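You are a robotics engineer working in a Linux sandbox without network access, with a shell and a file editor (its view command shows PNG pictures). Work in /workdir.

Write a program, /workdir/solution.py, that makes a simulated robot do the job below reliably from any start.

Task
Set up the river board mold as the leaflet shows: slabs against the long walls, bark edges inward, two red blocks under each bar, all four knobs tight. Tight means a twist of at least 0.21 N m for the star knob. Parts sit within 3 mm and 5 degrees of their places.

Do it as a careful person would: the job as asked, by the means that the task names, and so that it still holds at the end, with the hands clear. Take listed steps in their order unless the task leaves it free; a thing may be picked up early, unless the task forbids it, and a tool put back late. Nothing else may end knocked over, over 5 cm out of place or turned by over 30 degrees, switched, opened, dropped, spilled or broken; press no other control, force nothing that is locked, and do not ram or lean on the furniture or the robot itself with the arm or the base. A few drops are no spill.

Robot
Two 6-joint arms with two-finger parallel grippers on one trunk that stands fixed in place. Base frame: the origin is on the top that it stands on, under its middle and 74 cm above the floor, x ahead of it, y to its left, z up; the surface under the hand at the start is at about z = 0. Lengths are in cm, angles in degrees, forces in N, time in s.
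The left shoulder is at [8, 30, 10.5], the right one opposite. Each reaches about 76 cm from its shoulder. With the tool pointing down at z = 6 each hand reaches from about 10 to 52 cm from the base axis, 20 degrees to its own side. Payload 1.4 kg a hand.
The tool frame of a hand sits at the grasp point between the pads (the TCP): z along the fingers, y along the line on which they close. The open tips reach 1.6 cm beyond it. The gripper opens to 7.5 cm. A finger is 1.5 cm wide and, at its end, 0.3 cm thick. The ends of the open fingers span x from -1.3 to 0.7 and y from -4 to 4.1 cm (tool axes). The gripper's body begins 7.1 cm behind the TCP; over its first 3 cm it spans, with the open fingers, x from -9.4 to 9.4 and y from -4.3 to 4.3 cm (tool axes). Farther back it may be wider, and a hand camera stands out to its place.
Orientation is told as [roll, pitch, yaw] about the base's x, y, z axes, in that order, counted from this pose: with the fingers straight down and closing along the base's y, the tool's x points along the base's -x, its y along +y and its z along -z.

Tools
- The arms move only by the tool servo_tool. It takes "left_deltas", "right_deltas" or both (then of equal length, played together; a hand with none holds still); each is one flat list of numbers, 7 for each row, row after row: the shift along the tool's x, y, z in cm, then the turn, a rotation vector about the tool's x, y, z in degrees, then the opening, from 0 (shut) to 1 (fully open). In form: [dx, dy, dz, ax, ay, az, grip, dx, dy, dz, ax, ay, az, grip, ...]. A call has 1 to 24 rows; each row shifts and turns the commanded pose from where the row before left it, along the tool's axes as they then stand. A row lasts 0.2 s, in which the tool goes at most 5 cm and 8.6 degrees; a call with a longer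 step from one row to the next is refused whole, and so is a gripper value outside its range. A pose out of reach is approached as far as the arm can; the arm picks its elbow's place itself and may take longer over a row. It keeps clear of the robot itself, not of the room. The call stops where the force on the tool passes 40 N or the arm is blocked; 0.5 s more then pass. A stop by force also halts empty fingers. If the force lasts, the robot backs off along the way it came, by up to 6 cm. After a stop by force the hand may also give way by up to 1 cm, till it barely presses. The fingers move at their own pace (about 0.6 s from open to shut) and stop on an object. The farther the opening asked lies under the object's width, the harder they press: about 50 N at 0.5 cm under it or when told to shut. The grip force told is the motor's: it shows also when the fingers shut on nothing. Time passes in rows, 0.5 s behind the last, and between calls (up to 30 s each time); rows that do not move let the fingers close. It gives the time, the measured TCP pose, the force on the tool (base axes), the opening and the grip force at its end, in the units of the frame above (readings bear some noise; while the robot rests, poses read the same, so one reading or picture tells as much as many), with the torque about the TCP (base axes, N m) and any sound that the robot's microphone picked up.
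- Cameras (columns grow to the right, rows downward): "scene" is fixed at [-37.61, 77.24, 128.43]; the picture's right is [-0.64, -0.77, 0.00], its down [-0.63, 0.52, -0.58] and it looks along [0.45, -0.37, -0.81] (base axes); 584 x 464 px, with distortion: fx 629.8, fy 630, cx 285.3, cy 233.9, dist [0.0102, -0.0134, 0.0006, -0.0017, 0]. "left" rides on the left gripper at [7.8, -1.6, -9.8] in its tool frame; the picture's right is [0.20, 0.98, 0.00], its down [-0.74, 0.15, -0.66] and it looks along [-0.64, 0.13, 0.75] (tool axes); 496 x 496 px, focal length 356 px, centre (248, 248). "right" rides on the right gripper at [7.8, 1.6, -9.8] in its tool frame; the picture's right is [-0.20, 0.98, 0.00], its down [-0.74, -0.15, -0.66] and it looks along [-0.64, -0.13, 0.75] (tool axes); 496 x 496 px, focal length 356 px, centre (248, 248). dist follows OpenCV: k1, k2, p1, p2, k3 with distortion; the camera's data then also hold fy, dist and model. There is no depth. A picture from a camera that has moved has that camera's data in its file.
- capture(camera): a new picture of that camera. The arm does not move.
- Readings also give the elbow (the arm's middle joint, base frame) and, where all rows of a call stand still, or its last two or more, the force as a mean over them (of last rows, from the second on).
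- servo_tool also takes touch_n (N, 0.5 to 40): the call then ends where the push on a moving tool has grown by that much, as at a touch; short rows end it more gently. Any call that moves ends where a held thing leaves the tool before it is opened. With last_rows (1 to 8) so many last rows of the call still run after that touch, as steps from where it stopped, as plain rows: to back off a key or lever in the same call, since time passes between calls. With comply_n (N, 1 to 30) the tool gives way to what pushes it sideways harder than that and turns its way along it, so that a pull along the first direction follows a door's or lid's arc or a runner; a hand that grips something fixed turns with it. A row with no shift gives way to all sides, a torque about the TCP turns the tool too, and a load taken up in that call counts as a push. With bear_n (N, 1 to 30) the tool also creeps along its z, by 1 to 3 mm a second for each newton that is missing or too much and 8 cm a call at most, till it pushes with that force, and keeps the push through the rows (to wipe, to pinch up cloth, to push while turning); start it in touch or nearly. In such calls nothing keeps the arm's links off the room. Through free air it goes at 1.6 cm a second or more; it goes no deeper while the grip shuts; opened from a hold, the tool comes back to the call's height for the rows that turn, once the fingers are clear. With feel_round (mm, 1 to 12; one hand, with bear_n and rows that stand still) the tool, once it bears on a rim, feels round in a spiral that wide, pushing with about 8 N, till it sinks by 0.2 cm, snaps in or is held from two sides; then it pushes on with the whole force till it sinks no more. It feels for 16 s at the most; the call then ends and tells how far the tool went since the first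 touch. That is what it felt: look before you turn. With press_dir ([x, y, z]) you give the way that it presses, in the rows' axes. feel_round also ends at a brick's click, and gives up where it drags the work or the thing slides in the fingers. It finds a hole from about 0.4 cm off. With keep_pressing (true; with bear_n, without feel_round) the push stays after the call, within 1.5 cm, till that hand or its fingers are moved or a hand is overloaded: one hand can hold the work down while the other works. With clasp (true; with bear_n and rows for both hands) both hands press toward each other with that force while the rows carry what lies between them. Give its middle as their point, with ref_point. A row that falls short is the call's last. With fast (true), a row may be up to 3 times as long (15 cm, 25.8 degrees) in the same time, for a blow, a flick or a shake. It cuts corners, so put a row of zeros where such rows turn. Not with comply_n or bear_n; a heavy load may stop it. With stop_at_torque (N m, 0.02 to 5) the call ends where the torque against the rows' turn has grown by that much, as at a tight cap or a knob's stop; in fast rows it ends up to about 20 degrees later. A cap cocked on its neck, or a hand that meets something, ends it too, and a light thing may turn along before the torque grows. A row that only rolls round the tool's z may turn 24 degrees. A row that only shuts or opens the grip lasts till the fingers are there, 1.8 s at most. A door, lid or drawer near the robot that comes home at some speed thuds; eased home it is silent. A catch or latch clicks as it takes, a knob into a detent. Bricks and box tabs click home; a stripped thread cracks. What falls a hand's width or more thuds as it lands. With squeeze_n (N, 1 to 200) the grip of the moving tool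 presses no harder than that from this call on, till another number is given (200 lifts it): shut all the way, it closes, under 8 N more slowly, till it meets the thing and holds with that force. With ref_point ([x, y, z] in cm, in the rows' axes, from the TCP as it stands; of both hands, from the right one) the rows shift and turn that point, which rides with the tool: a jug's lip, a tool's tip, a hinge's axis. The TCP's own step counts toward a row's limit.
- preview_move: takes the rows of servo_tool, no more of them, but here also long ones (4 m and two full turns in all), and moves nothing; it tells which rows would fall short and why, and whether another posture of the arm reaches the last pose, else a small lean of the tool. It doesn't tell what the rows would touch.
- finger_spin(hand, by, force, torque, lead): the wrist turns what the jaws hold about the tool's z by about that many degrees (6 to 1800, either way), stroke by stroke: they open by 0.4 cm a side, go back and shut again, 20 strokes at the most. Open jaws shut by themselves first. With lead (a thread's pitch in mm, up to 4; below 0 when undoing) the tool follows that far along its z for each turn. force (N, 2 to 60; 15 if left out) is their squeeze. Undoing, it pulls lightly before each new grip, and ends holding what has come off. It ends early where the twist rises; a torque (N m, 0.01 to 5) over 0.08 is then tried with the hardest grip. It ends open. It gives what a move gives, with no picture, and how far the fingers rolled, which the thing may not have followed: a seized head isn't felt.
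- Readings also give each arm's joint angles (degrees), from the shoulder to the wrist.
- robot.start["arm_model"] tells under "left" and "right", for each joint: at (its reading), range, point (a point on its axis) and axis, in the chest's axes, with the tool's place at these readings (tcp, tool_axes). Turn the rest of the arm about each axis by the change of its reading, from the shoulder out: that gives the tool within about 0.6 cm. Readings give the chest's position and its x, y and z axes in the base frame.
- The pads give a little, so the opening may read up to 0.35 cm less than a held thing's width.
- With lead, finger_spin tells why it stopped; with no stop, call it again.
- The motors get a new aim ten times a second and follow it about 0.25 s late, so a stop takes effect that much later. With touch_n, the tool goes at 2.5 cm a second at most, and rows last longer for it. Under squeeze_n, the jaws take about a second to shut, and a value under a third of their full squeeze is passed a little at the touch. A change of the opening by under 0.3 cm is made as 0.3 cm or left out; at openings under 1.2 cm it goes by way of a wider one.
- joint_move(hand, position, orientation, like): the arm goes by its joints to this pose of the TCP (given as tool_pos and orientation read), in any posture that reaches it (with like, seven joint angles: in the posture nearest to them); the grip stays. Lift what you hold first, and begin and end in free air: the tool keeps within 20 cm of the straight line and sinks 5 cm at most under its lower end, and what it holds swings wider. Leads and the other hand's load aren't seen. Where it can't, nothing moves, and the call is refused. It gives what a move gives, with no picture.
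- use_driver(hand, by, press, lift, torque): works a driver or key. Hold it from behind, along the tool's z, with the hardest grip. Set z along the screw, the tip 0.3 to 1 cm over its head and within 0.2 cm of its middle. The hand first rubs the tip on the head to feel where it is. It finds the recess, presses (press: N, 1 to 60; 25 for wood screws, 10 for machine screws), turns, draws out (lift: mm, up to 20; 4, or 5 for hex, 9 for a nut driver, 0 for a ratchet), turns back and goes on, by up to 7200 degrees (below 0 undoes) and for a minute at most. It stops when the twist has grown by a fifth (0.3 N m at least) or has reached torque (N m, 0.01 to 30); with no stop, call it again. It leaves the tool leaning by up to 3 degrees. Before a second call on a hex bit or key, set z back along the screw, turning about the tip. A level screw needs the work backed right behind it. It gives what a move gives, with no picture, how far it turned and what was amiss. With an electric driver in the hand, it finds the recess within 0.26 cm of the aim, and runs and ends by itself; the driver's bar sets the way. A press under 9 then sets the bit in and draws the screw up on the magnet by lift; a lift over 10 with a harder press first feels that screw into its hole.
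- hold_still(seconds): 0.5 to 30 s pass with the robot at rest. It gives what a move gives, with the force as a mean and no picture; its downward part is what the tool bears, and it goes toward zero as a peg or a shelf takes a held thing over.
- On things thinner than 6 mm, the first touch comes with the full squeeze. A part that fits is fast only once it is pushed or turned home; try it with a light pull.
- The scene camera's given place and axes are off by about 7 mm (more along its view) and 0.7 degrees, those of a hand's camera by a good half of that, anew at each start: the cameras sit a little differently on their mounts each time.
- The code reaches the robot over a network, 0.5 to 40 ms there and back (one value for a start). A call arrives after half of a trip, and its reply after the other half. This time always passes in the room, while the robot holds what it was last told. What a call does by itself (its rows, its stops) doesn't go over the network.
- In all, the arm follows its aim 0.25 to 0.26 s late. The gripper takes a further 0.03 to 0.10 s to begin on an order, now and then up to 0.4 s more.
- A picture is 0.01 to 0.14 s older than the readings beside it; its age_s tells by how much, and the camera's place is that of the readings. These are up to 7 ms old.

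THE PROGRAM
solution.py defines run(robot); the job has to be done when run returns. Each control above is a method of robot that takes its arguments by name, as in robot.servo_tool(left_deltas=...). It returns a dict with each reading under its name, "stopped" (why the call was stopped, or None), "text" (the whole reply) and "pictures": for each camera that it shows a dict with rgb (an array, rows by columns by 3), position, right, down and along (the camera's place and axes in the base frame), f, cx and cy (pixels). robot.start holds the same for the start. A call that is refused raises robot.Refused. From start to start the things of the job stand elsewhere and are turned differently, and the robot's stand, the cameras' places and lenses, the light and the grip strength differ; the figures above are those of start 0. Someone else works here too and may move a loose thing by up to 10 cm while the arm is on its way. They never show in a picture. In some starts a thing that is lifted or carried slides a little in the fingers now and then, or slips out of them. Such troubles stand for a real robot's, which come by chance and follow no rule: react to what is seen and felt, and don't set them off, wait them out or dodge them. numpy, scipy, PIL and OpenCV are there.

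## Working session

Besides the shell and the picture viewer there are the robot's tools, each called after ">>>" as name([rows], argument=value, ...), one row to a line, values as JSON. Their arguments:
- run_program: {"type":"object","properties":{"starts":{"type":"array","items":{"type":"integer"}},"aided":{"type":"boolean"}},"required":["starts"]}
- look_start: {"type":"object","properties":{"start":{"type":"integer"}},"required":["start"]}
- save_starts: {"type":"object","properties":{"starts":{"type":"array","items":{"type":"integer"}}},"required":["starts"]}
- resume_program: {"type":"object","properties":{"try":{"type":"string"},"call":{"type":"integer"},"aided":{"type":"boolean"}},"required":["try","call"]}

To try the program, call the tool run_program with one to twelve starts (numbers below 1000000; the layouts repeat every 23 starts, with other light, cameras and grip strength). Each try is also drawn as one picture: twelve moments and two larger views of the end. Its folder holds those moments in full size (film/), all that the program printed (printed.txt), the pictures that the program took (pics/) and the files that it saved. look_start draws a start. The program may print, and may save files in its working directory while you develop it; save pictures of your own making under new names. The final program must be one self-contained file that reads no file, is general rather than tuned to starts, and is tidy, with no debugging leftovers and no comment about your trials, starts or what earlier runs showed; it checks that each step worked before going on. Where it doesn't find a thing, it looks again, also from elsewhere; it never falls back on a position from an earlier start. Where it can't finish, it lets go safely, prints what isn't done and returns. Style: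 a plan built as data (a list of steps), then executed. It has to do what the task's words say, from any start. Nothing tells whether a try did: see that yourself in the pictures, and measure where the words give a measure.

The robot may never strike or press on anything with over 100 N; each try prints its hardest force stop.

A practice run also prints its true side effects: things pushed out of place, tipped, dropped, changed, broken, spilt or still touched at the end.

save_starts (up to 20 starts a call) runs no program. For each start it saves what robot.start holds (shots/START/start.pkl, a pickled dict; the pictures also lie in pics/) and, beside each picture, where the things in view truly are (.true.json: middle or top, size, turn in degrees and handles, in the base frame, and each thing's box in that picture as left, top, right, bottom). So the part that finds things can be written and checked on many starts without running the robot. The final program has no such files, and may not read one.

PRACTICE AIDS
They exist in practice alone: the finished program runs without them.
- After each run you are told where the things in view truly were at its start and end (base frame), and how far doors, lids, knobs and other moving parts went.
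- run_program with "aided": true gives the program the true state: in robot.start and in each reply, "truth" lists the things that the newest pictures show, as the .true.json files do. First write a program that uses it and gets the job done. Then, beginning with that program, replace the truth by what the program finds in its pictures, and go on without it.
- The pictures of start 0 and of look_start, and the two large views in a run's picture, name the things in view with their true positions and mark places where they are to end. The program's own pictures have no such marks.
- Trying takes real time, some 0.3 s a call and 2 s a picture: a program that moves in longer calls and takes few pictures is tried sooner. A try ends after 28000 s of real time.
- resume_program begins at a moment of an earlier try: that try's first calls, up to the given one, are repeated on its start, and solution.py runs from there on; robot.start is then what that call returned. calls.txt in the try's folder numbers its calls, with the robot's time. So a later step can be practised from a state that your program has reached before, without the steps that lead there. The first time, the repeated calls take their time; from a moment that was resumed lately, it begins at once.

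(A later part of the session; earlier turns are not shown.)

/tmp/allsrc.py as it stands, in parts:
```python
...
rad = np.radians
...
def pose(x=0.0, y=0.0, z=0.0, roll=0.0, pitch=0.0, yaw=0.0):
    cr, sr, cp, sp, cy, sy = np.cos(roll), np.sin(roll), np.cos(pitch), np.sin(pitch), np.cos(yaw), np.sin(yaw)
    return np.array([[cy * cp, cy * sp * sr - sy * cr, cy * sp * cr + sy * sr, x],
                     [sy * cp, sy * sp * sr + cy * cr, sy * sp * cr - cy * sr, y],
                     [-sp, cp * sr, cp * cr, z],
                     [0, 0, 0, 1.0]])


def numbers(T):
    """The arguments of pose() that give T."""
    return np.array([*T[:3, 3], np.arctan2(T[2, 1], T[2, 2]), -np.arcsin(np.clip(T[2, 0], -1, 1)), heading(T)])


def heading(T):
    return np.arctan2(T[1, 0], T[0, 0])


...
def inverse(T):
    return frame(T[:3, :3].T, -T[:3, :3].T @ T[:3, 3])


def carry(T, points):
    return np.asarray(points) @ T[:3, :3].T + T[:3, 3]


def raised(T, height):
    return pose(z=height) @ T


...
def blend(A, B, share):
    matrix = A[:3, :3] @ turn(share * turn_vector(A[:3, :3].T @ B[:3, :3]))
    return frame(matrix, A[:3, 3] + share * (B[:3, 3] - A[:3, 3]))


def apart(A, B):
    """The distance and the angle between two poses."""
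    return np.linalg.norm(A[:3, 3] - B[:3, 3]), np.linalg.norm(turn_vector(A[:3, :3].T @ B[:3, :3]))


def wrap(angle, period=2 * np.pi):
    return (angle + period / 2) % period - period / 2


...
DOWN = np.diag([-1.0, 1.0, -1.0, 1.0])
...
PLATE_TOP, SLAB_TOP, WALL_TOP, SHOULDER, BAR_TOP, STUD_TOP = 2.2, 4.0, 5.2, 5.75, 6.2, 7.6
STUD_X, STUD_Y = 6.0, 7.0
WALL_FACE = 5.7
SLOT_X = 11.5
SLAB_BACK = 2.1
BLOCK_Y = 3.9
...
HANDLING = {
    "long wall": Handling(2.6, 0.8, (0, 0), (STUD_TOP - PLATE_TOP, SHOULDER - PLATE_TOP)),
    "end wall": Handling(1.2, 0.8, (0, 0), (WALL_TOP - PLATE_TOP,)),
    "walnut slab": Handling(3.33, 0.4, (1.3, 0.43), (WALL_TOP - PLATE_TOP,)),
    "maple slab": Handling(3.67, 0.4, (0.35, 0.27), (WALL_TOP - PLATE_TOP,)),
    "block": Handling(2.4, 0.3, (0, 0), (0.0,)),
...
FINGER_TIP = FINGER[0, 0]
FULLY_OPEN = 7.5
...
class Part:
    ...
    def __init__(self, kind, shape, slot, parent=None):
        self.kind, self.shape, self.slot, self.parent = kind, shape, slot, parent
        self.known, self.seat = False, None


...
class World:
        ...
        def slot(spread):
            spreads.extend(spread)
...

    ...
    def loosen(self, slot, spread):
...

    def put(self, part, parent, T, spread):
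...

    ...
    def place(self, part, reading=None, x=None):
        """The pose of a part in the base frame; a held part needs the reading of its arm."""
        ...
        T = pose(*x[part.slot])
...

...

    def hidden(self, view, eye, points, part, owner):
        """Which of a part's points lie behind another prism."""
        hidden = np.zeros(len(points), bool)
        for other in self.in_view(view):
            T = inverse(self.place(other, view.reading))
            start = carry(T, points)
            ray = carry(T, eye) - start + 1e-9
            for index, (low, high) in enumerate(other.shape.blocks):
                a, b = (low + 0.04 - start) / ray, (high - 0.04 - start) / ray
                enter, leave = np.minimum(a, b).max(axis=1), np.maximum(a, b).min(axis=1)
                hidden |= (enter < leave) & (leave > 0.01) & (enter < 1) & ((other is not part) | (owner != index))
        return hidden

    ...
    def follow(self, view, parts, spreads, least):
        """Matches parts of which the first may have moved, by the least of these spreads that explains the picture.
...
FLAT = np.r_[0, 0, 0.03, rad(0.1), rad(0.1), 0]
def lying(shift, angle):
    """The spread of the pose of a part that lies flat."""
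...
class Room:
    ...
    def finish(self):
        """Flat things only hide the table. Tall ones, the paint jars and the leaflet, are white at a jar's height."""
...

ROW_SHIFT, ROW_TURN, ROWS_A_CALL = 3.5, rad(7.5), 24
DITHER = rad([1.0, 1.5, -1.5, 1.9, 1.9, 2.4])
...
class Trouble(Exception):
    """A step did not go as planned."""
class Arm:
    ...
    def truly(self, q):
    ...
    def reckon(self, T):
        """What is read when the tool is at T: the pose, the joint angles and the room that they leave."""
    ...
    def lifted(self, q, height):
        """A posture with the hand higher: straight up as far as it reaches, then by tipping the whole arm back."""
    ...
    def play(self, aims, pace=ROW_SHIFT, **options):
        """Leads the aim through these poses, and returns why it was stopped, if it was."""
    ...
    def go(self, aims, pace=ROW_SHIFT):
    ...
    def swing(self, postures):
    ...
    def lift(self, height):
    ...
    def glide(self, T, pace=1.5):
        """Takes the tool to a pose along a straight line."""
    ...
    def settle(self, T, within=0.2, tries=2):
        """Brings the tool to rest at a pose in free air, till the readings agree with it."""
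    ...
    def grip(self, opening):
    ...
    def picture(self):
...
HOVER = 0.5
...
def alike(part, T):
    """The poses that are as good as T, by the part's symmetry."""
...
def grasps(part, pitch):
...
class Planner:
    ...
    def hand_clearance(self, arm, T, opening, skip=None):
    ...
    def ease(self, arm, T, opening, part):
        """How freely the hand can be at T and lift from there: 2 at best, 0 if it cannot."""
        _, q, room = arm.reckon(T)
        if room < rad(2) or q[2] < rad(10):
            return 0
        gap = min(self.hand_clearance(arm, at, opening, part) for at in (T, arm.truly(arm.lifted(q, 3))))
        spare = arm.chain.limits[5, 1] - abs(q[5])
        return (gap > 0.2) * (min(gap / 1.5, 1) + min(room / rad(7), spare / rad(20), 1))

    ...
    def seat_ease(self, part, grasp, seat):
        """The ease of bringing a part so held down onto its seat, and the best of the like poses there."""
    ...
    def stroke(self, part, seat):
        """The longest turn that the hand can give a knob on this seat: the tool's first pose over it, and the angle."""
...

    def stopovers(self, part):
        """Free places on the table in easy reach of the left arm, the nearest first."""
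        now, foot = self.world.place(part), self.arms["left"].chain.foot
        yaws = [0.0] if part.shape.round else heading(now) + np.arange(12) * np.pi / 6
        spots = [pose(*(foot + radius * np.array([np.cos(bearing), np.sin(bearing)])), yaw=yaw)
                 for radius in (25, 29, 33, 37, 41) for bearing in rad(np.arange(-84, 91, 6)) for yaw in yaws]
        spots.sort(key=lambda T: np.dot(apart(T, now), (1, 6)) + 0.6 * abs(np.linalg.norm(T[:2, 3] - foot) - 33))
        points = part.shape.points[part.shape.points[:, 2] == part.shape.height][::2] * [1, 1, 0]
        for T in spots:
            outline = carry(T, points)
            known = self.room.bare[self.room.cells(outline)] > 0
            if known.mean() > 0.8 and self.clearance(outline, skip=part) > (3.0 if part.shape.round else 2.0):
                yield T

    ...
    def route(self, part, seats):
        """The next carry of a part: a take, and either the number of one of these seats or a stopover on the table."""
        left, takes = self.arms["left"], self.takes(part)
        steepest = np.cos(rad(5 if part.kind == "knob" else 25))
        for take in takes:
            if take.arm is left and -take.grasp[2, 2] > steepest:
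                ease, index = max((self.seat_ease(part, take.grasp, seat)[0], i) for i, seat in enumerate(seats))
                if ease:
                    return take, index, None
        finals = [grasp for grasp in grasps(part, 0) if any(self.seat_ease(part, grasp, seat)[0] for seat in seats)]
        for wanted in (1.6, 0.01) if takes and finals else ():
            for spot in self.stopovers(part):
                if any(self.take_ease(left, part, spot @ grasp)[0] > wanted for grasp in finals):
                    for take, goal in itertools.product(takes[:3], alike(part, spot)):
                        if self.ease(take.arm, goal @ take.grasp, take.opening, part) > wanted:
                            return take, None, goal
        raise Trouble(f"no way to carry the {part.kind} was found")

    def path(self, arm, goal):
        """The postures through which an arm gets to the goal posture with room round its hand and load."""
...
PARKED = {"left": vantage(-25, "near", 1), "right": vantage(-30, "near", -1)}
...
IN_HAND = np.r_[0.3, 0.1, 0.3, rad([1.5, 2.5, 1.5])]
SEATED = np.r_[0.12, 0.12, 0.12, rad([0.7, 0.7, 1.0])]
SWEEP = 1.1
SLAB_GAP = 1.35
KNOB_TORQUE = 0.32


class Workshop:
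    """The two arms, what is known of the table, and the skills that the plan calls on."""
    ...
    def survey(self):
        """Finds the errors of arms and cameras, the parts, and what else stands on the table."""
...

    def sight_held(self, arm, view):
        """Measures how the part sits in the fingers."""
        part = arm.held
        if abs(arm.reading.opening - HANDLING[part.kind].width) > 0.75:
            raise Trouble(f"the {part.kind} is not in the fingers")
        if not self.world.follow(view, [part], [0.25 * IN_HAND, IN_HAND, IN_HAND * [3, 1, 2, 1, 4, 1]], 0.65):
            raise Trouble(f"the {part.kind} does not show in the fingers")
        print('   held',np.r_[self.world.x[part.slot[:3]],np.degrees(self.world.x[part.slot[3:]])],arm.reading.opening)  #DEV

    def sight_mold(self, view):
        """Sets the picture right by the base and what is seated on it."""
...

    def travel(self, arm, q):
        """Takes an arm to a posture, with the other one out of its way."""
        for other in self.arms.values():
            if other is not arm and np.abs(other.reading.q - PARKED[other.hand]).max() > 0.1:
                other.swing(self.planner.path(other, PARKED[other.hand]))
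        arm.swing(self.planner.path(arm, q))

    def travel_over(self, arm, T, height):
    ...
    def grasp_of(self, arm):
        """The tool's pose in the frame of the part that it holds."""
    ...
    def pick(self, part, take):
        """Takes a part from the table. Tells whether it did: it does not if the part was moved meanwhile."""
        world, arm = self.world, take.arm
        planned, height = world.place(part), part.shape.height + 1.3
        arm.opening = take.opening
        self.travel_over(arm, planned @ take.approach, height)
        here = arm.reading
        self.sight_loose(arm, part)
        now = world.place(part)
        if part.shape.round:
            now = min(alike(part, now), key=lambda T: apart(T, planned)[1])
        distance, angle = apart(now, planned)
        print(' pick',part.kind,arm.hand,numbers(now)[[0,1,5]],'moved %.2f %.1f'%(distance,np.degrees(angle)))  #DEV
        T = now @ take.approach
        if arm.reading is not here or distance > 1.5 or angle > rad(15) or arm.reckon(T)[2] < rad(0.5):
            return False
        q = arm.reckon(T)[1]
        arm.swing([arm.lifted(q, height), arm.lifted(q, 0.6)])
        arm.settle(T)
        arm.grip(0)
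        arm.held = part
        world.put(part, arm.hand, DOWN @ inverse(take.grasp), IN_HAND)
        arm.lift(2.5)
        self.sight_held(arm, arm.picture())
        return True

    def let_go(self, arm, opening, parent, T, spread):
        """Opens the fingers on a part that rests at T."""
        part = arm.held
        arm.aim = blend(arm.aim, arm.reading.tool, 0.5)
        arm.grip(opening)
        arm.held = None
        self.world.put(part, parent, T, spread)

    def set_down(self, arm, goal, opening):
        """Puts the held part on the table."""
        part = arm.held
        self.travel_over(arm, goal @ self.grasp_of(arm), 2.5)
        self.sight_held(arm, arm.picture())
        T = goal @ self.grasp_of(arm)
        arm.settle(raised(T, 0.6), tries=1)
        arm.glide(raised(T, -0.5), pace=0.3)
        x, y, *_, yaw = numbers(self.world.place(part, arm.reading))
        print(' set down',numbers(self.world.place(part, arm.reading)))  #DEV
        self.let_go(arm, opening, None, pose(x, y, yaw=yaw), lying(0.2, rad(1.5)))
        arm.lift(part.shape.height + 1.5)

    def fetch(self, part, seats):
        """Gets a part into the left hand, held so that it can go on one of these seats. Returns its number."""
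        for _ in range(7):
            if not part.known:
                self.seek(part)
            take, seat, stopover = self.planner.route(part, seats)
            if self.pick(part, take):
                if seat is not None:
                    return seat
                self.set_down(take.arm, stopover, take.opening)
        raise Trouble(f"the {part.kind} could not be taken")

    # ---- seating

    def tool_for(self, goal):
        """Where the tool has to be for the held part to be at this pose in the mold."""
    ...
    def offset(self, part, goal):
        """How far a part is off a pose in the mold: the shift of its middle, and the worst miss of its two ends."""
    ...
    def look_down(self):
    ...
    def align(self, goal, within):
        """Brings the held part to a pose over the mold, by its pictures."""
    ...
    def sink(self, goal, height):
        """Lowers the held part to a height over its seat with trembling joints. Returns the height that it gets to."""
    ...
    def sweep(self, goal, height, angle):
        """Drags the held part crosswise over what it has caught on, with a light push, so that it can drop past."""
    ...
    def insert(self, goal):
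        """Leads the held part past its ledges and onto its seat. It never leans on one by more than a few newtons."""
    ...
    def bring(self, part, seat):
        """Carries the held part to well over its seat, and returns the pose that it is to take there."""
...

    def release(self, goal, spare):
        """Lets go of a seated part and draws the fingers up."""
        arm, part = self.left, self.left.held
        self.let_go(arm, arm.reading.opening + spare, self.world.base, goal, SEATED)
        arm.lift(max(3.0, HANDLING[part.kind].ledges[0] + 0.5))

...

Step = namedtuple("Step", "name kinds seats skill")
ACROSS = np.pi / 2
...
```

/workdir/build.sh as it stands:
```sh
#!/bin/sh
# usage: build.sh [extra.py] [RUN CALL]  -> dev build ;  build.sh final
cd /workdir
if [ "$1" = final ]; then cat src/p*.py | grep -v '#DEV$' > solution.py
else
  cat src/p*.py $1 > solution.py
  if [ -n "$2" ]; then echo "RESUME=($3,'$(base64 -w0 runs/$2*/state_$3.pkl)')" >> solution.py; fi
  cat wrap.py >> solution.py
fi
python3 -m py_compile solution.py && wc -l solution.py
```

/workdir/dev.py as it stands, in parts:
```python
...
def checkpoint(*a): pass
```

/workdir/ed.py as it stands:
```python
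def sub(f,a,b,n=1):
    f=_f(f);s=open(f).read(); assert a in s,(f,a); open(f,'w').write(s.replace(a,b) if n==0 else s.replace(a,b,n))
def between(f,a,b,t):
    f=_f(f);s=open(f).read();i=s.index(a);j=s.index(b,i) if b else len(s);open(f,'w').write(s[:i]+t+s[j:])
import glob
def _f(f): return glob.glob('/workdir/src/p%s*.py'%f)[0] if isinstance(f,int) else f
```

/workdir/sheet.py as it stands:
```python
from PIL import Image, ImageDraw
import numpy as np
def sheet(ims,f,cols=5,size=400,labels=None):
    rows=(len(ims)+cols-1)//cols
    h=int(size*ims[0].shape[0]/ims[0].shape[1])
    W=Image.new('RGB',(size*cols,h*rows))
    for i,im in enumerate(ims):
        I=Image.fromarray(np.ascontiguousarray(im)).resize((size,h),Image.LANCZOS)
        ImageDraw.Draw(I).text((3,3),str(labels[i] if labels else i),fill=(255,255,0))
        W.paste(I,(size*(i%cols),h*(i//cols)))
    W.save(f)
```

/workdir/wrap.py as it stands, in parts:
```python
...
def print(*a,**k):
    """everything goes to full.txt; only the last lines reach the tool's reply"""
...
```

```bash
cd /workdir && cp -r src src_bak1 && python3 - <<'E'
from ed import *
sub(3,"        self.known, self.seat = False, None\n","        self.known, self.seat, self.done = False, None, False\n")
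sub(3,'''    def hidden(self, view,''','''    def constrain(self, function, slot, spread):
        """Takes in that a function of these numbers of the state is zero."""
        value, H = function(self.x), np.zeros(len(self.x))
        for i in slot:
            H[i] = (function(self.x + 1e-5 * (np.arange(len(H)) == i)) - value) * 1e5
        gain = self.P @ H / (H @ self.P @ H + spread ** 2)
        self.x, self.P = self.x - gain * value, self.P - np.outer(gain, H @ self.P)

    def hidden(self, view,''')
sub(5,"3.5, rad(7.5), 24","3.5, rad(8), 24")
sub(6,"for at in (T, arm.truly(arm.lifted(q, 3))))","for at in (raised(T, 0.5), arm.truly(arm.lifted(q, 3))))")
between(7,'''        arm.lift(2.5)
        self.sight_held(arm, arm.picture())
        return True''','''    def fetch(self''','''        arm.lift(2.5)
        self.sight_held(arm, arm.picture())
        slid = inverse(take.grasp) @ self.grasp_of(arm)
        if on_table and (abs(slid[2, 3]) > 0.7 or slid[2, 2] < np.cos(rad(12))):
            print('SLID',part.kind,numbers(slid))  #DEV
            self.set_down(arm, now, take.opening)
        return arm.held is part

    def let_go(self, arm, opening, parent, T, spread):
        """Opens the fingers on a part that rests at T."""
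        part, arm.held = arm.held, None
        self.world.put(part, parent, T, spread)
        arm.aim = blend(arm.aim, arm.reading.tool, 0.5)
        arm.grip(opening)

    def set_down(self, arm, goal, opening):
        """Puts the held part on the table."""
        part, T = arm.held, goal @ self.grasp_of(arm)
        if apart(T, arm.tool())[0] > 3:
            self.travel_over(arm, T, 2.0)
            arm.settle(raised(T, 0.8), tries=1)
        arm.glide(raised(T, -0.5), pace=0.3)
        x, y, *_, yaw = numbers(self.world.place(part, arm.reading))
        print(' set down',numbers(self.world.place(part, arm.reading)))  #DEV
        self.let_go(arm, opening, None, pose(x, y, yaw=yaw), lying(0.2, rad(1.5)))
        arm.lift(part.shape.height + 1.5)

    def unload(self, arm):
        """Puts what a hand holds on a free place of the table. If the hand is empty, its part counts as lost."""
        part, world = arm.held, self.world
        arm.grip(0)
        if arm.reading.opening < 0.5:
            world.put(part, None, pose(*arm.tool()[:2, 3]), FLAT)
            arm.held, part.known = None, False
            return
        arm.lift(3.0)
        opening = min(arm.reading.opening + 2.5, FULLY_OPEN)
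        for spot in self.planner.stopovers(part, world.place(part, arm.reading)):
            for grasp in grasps(part, min(0, world.x[part.slot[4]])):
                if self.planner.ease(arm, spot @ grasp, opening, part) > 1:
                    world.put(part, arm.hand, DOWN @ inverse(grasp), IN_HAND)
                    return self.set_down(arm, spot, opening)
        raise Trouble(f"no place for the {part.kind} was found")

    def recover(self):
        """Empties both hands and draws them up."""
        for arm in self.arms.values():
            for _ in range(3):
                try:
                    if arm.held:
                        self.unload(arm)
                    if arm.tool()[2, 3] < 16:
                        arm.grip(min(arm.reading.opening + 1.2, FULLY_OPEN) if arm.opening == 0 else arm.opening)
                        arm.lift(6.0)
                    break
                except Trouble as trouble:
                    print("While clearing a hand:", trouble)

''')
sub(7,"        here = arm.reading\n","        here, on_table = arm.reading, part.parent is None\n")
sub(7,'Tells whether it did: it does not if the part was moved meanwhile."""','Tells whether it did: not if it was moved meanwhile, or slid in the fingers."""')
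sub(7,"Takes a part from the table.","Takes a part.")
sub(6,'''    def stopovers(self, part):
        """Free places on the table in easy reach of the left arm, the nearest first."""
        now, foot = self.world.place(part), self.arms["left"].chain.foot
''','''    def stopovers(self, part, now):
        """Free places on the table in easy reach of the left arm, the nearest to a pose first."""
        foot = self.arms["left"].chain.foot
''')
sub(6,"self.stopovers(part):","self.stopovers(part, self.world.place(part)):")
between(7,'''    def release(self, goal, spare):''',None,'''    def release(self, goal):
        """Lets go of a seated part, as widely as there is room, and draws the fingers up."""
        arm, part = self.left, self.left.held
        openings = np.minimum(arm.reading.opening + np.array([3.4, 2.4, 1.5, 0.7]), FULLY_OPEN)
        roomy = (o for o in openings if self.planner.hand_clearance(arm, raised(arm.tool(), 0.5), o, part) > 0.4)
        self.let_go(arm, next(roomy, openings[-1]), self.world.base, goal, SEATED)
        arm.lift(max(3.0, HANDLING[part.kind].ledges[0] + 0.5))

    def fit(self, part, seat):
        """Lowers a wall, slab or bar onto its seat."""
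        goal = self.bring(part, seat)
        self.insert(goal)
        self.release(goal)

    def lay_block(self, part, seat):
        """Stands a block on its slab. While it touches the slab, a picture tells exactly where it is."""
        arm, world = self.left, self.world
        goal = self.bring(part, seat)
        for _ in range(4):
            arm.settle(self.tool_for(raised(goal, HOVER)), within=0.15)
            self.sink(goal, -0.55)
            view = arm.picture()
            self.sight_mold(view)
            world.loosen(part.slot, IN_HAND)
            world.constrain(lambda x: (inverse(world.place(world.base, None, x) @ goal) @ world.place(part, arm.reading, x))[2, 3],
                            np.r_[part.slot, world.base.slot, world.slots["left"], world.glance], 0.02)
            self.sight_held(arm, view, [0 * IN_HAND, IN_HAND])
            print('  touch',10*self.offset(part, goal)[0],TRU(self,part,goal))  #DEV
            if np.linalg.norm(self.offset(part, goal)[0][:2]) < 0.12:
                break
        self.release(goal)

    # ---- checking

    def inspect(self, part, seat):
        """Looks at a part in the mold. Returns how far it is off its seat, like offset."""
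        arm, world = self.left, self.world
        goal = min(alike(part, seat), key=lambda T: apart(T, pose(*world.x[part.slot]))[1])
        if apart(arm.tool(), world.place(part))[0] > 12:
            self.travel_over(arm, self.planner.seat_ease(part, grasps(part, 0)[0], seat)[1] @ grasps(part, 0)[0], 4.0)
        arm.opening = FULLY_OPEN
        arm.lift(2.0)
        view = arm.picture()
        part.known = False
        self.sight_mold(view)
        flat = part.kind == "block" or "slab" in part.kind
        world.put(part, world.base, goal, 0)
        if not world.follow(view, [part], [lying(0.2, rad(1.5)), lying(0.7, rad(4))] if flat else [SEATED, 4 * SEATED], 0.6):
            part.known, part.seat = False, None
            raise Trouble(f"the {part.kind} does not show at its place")
        shift, miss = self.offset(part, goal)
        print(' INSPECT',part.kind,10*shift,10*miss,TRU(self,part,goal))  #DEV
        return shift, miss

    def check(self, part, seat):
        """Makes sure that a part sits right. If it does not, it is to be taken and seated again."""
        shift, miss = self.inspect(part, seat)
        if np.linalg.norm(shift[:2]) > (0.2 if part.kind == "block" else 0.3) or miss[2] > 0.35:
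            part.seat = None
            raise Trouble(f"the {part.kind} is off its place")

    def push_home(self, part, seat):
        """Pushes a slab by its bark edge against the long wall."""
        arm, world, handling = self.left, self.world, HANDLING[part.kind]
        home = seat @ pose(y=SLAB_GAP)
        bark = world.place(world.base) @ home @ pose(handling.middle[0], SLAB_BACK - handling.width - 0.4, 0.6 + FINGER_TIP)
        spin = max((DOWN, pose(yaw=np.pi) @ DOWN), key=lambda T: arm.reckon(bark @ T)[2] - apart(bark @ T, arm.tool())[1])
        start = bark @ pose(y=-SLAB_GAP - 0.6) @ spin
        arm.opening = 0
        self.travel_over(arm, start, 3.5)
        arm.settle(raised(start, 1.8), tries=1)
        arm.glide(raised(start, -0.2), pace=0.6)
        arm.glide(bark @ pose(y=1.3) @ spin, pace=0.3)
        print('  push',numbers(inverse(bark)@arm.tool())[:3],arm.reading.force)  #DEV
        arm.glide(bark @ pose(y=-0.8) @ spin, pace=0.6)
        arm.lift(3.5)
        world.put(part, world.base, home, SEATED)
        if self.inspect(part, home)[0][1] < -0.15:
            raise Trouble(f"the {part.kind} does not lie against the wall")

    # ---- screwing

    def twist(self, stud, tool, angle, step):
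        """Turns the tool clockwise about a stud. Returns the angle that it got through, and whether the twist stopped it."""
        arm, before = self.left, heading(self.left.reading.tool)
        aims = [arm.reckon(stud @ pose(yaw=-yaw) @ tool)[0] for yaw in np.arange(step, angle + 1e-6, step)]
        stop = arm.play(aims, stop_at_torque=KNOB_TORQUE)
        turned = wrap(before - heading(arm.reading.tool) - np.pi / 2) + np.pi / 2
        print('  twist %.0f'%np.degrees(turned),10*(inverse(stud)@arm.tool())[:3,3],arm.reading.force,arm.reading.opening,stop)  #DEV
        return turned, bool(stop) and "torque" in stop

    def start_thread(self, part, seat):
        """Sets the held knob on its stud and turns it till it withstands a light pull."""
        arm, world, entry = self.left, self.world, HANDLING[part.kind].ledges[0]
        tool, angle = self.planner.stroke(part, seat)
        for way in rad([0, 45, 180, 225, 90, 135]):
            goal = seat @ pose(yaw=heading(tool) - heading(self.grasp_of(arm)))
            self.travel_over(arm, self.tool_for(raised(goal, entry + HOVER)), 0.5)
            self.look_down()
            self.align(raised(goal, entry + HOVER), within=0.07)
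            arm.glide(self.tool_for(raised(goal, 0.5)), pace=0.2)
            if self.offset(part, goal)[0][2] > entry - 0.4:
                self.sweep(goal, entry - 0.2, way)
            arm.glide(self.tool_for(raised(goal, 0.2)), pace=0.2)
            print('  on stud',10*self.offset(part, goal)[0])  #DEV
            if np.linalg.norm(self.offset(part, goal)[0][:2]) < 0.5:
                part.turned, _ = self.twist(world.place(world.base) @ goal, raised(self.grasp_of(arm), 0.2), angle, TWIST_STEP)
                low = arm.tool()
                arm.play([arm.reckon(raised(low, 1.8))[0]], pace=0.3)
                print('  pull',10*(arm.tool()-low)[:3,3],arm.reading.force)  #DEV
                if arm.tool()[2, 3] - low[2, 3] < 0.6:
                    arm.play([arm.reckon(low)[0]])
                    return self.let_go(arm, FULLY_OPEN, world.base, seat, SEATED)
            arm.lift(1.5)
        raise Trouble("the knob does not take to its thread")

    def regrip(self, stud, tool):
        """Opens the fingers round a knob, turns back and takes the knob again."""
        arm = self.left
        arm.grip(FULLY_OPEN)
        if apart(arm.tool(), stud @ tool)[0] > 1.5:
            self.travel_over(arm, stud @ tool, 3.0)
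            self.sight_mold(arm.picture())
        back = wrap(heading(stud @ tool) - heading(arm.tool()) - np.pi / 2) + np.pi / 2
        yaws = np.linspace(back, 0, int(abs(back) / TWIST_STEP) + 1, endpoint=False)[1:]
        arm.go([arm.reckon(stud @ pose(z=0.6, yaw=-yaw) @ tool)[0] for yaw in yaws])
        arm.settle(stud @ tool, within=0.4)
        arm.grip(0)
        if abs(arm.reading.opening - HANDLING["knob"].width) > 0.6:
            raise Trouble("the fingers have missed the knob")

    def tighten(self, part, seat):
        """Runs a knob down, stroke by stroke, till the twist has stopped the hand twice in a row."""
        arm, world = self.left, self.world
        tool, angle = self.planner.stroke(part, seat)
        while part.turned < 2 * THREAD:
            stud = world.place(world.base) @ seat
            self.regrip(stud, tool)
            turned, stopped = self.twist(stud, tool, angle, TWIST_STEP)
            part.turned += turned
            if stopped and self.twist(stud, pose(yaw=-turned) @ tool, rad(16), rad(2))[1]:
                break
        else:
            raise Trouble("the knob does not get tight")
        print(' TIGHT %.0f'%np.degrees(part.turned))  #DEV
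        yaw = heading(inverse(stud) @ arm.tool() @ DOWN)
        arm.grip(FULLY_OPEN)
        arm.lift(3.0)
        if self.inspect(part, seat @ pose(yaw=yaw))[0][2] > 0.3 and part.turned < 0.7 * THREAD:
            raise Trouble("the knob is stuck above its bar")


''')
sub(7,"KNOB_TORQUE = 0.32\n","KNOB_TORQUE, TWIST_STEP, THREAD = 0.3, rad(7.5), 6 * 2 * np.pi\n")
sub(7,"    def sight_held(self, arm, view):","    def sight_held(self, arm, view, spreads=SLIDES):")
sub(7,"[0.25 * IN_HAND, IN_HAND, IN_HAND * [3, 1, 2, 1, 4, 1]], 0.65)","spreads, 0.65)")
sub(7,"SEATED = np.r_","SLIDES = (0.25 * IN_HAND, IN_HAND, IN_HAND * [3, 1, 3, 1, 4, 1])\nSEATED = np.r_")
sub(3,"self.known, self.seat, self.done = False, None, False\n","self.known, self.seat, self.turned, self.done = False, None, 0.0, False\n")
sub(7,"self.travel_over(arm, self.planner.seat_ease(part, grasps(part, 0)[0], seat)[1] @ grasps(part, 0)[0], 4.0)",
"""grasp = max(grasps(part, 0), key=lambda grasp: arm.reckon(world.place(part) @ grasp)[2])
            self.travel_over(arm, world.place(part) @ grasp, 4.0)""")
between(8,'Step = namedtuple',None,'''# A step seats parts of these kinds: one skill gets a held part onto a seat, the other finishes and checks it.
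Step = namedtuple("Step", "name kinds seats place finish")
ACROSS = np.pi / 2
TRIES = 5

PLAN = [
    Step("long walls over the studs", ["long wall"],
         [pose(yaw=side) @ pose(0, STUD_Y, PLATE_TOP) for side in (0, np.pi)], Workshop.fit, Workshop.check),
    Step("end walls in the slots", ["end wall"],
         [pose(x, 0, PLATE_TOP, yaw=ACROSS) for x in (-SLOT_X, SLOT_X)], Workshop.fit, Workshop.check),
    Step("slabs against the long walls", ["walnut slab", "maple slab"],
         [pose(yaw=side) @ pose(0, WALL_FACE - SLAB_BACK - SLAB_GAP, PLATE_TOP) for side in (0, np.pi)],
         Workshop.fit, Workshop.push_home),
    Step("blocks on the slabs", ["block"],
         [pose(x, y, SLAB_TOP) for x in (-STUD_X, STUD_X) for y in (-BLOCK_Y, BLOCK_Y)], Workshop.lay_block, Workshop.check),
    Step("bars over the studs", ["bar"],
         [pose(x, 0, WALL_TOP, yaw=ACROSS) for x in (-STUD_X, STUD_X)], Workshop.fit, Workshop.check),
    Step("knobs tight", ["knob"],
         [pose(x, y, BAR_TOP) for x in (-STUD_X, STUD_X) for y in (-STUD_Y, STUD_Y)], Workshop.start_thread, Workshop.tighten),
]


def carry_out(shop, step):
    """Seats the parts of one step, the nearest first, and tries again after a trouble. Tells whether all sit."""
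    parts = [part for part in shop.world.parts if part.kind in step.kinds]
    failures = dict.fromkeys(parts, 0)
    while not all(part.done for part in parts):
        checkpoint(shop)  #DEV
        part = min((part for part in parts if not part.done), key=lambda part: (failures[part], shop.remoteness(part)))
        if failures[part] == TRIES:
            return False
        try:
            if part.seat is None:
                free = [i for i in range(len(step.seats)) if all(other.seat != i for other in parts)]
                index = free[shop.fetch(part, [step.seats[i] for i in free])]
                step.place(shop, part, step.seats[index])
                part.seat = index
            step.finish(shop, part, step.seats[part.seat])
            part.done = True
        except (Trouble, shop.robot.Refused) as trouble:
            print(f"Trouble with the {part.kind}: {trouble}")
            failures[part] += 1
            checkpoint(shop,'trouble')  #DEV
            shop.recover()
    return True


def run(robot):
    np.set_printoptions(precision=2,suppress=True,linewidth=200)  #DEV
    shop, steps = Workshop(robot), list(PLAN)
    try:
        shop.survey()
        while steps and carry_out(shop, steps[0]):
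            steps.pop(0)
        shop.park()
    except (Trouble, robot.Refused) as trouble:
        print("Trouble:", trouble)
        shop.recover()
    print("Not done: " + "; ".join(step.name for step in steps) if steps else "The mold is set up.")
    FINAL(shop)  #DEV
''')
sub(7,'''    def travel(self, arm, q):
        """Takes an arm to a posture, with the other one out of its way."""
        for other in self.arms.values():
            if other is not arm and np.abs(other.reading.q - PARKED[other.hand]).max() > 0.1:
                other.swing(self.planner.path(other, PARKED[other.hand]))
''','''    def remoteness(self, part):
        """How far a part lies from the left arm."""
        return np.linalg.norm(self.world.place(part)[:2, 3] - self.left.chain.foot) if part.known else np.inf

    def park(self, but=None):
        for arm in self.arms.values():
            if arm is not but and np.abs(arm.reading.q - PARKED[arm.hand]).max() > 0.1:
                arm.swing(self.planner.path(arm, PARKED[arm.hand]))

    def travel(self, arm, q):
        """Takes an arm to a posture, with the other one out of its way."""
        self.park(but=arm)
''')
E
cat >> wrap.py <<'E'
# ---- truth, in aided runs
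_NAMES={'mold base':'base','long white wall':'long wall','yellow end wall':'end wall','clamp bar':'bar','dark walnut slab':'walnut slab','pale maple slab':'maple slab','red block':'block','star knob':'knob'}
def _things(r):
    T=r.get('truth') if isinstance(r,dict) else None
    return (T['things'] if isinstance(T,dict) else T) or []
def TRU(shop,part,goal):
    T=_things(shop.robot.log[-1][2]);b=[t for l in shop.robot.log[::-1][:60] for t in _things(l[2]) if t['name']=='mold base']
    c=[t for t in T if _NAMES.get(t['name'])==part.kind]
    if not b or not c: return ''
    B=pose(*b[0]['centre'][:2],0,yaw=rad(b[0]['yaw']))
    B=min((B,B@pose(yaw=np.pi)),key=lambda A:apart(A,shop.world.place(shop.world.base))[1])
    return 'true',min((10*(carry(inverse(B@goal),t['centre'])-[0,0,part.shape.height/2]) for t in c),key=np.linalg.norm)
def FINAL(shop): pass
E
grep -n "def checkpoint" dev.py; cat >> dev.py <<'E'
def TRU(*a): return ''
def FINAL(*a): pass
E
./build.sh
```

```text
54:def checkpoint(*a): pass
1619 solution.py
```

```bash
cd /workdir && python3 - <<'E'
from ed import *
between(7,'''        yaw = heading(inverse(stud) @ arm.tool() @ DOWN)''',None,'''        goal = seat @ pose(yaw=heading(inverse(stud) @ arm.tool() @ DOWN))
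        world.put(part, world.base, goal, SEATED)
        arm.grip(FULLY_OPEN)
        arm.lift(3.0)
        if part.turned < 0.8 * THREAD and self.inspect(part, goal)[0][2] > 0.3:
            raise Trouble("the knob is stuck above its bar")


''')
E
./build.sh
```

```text
1620 solution.py
```

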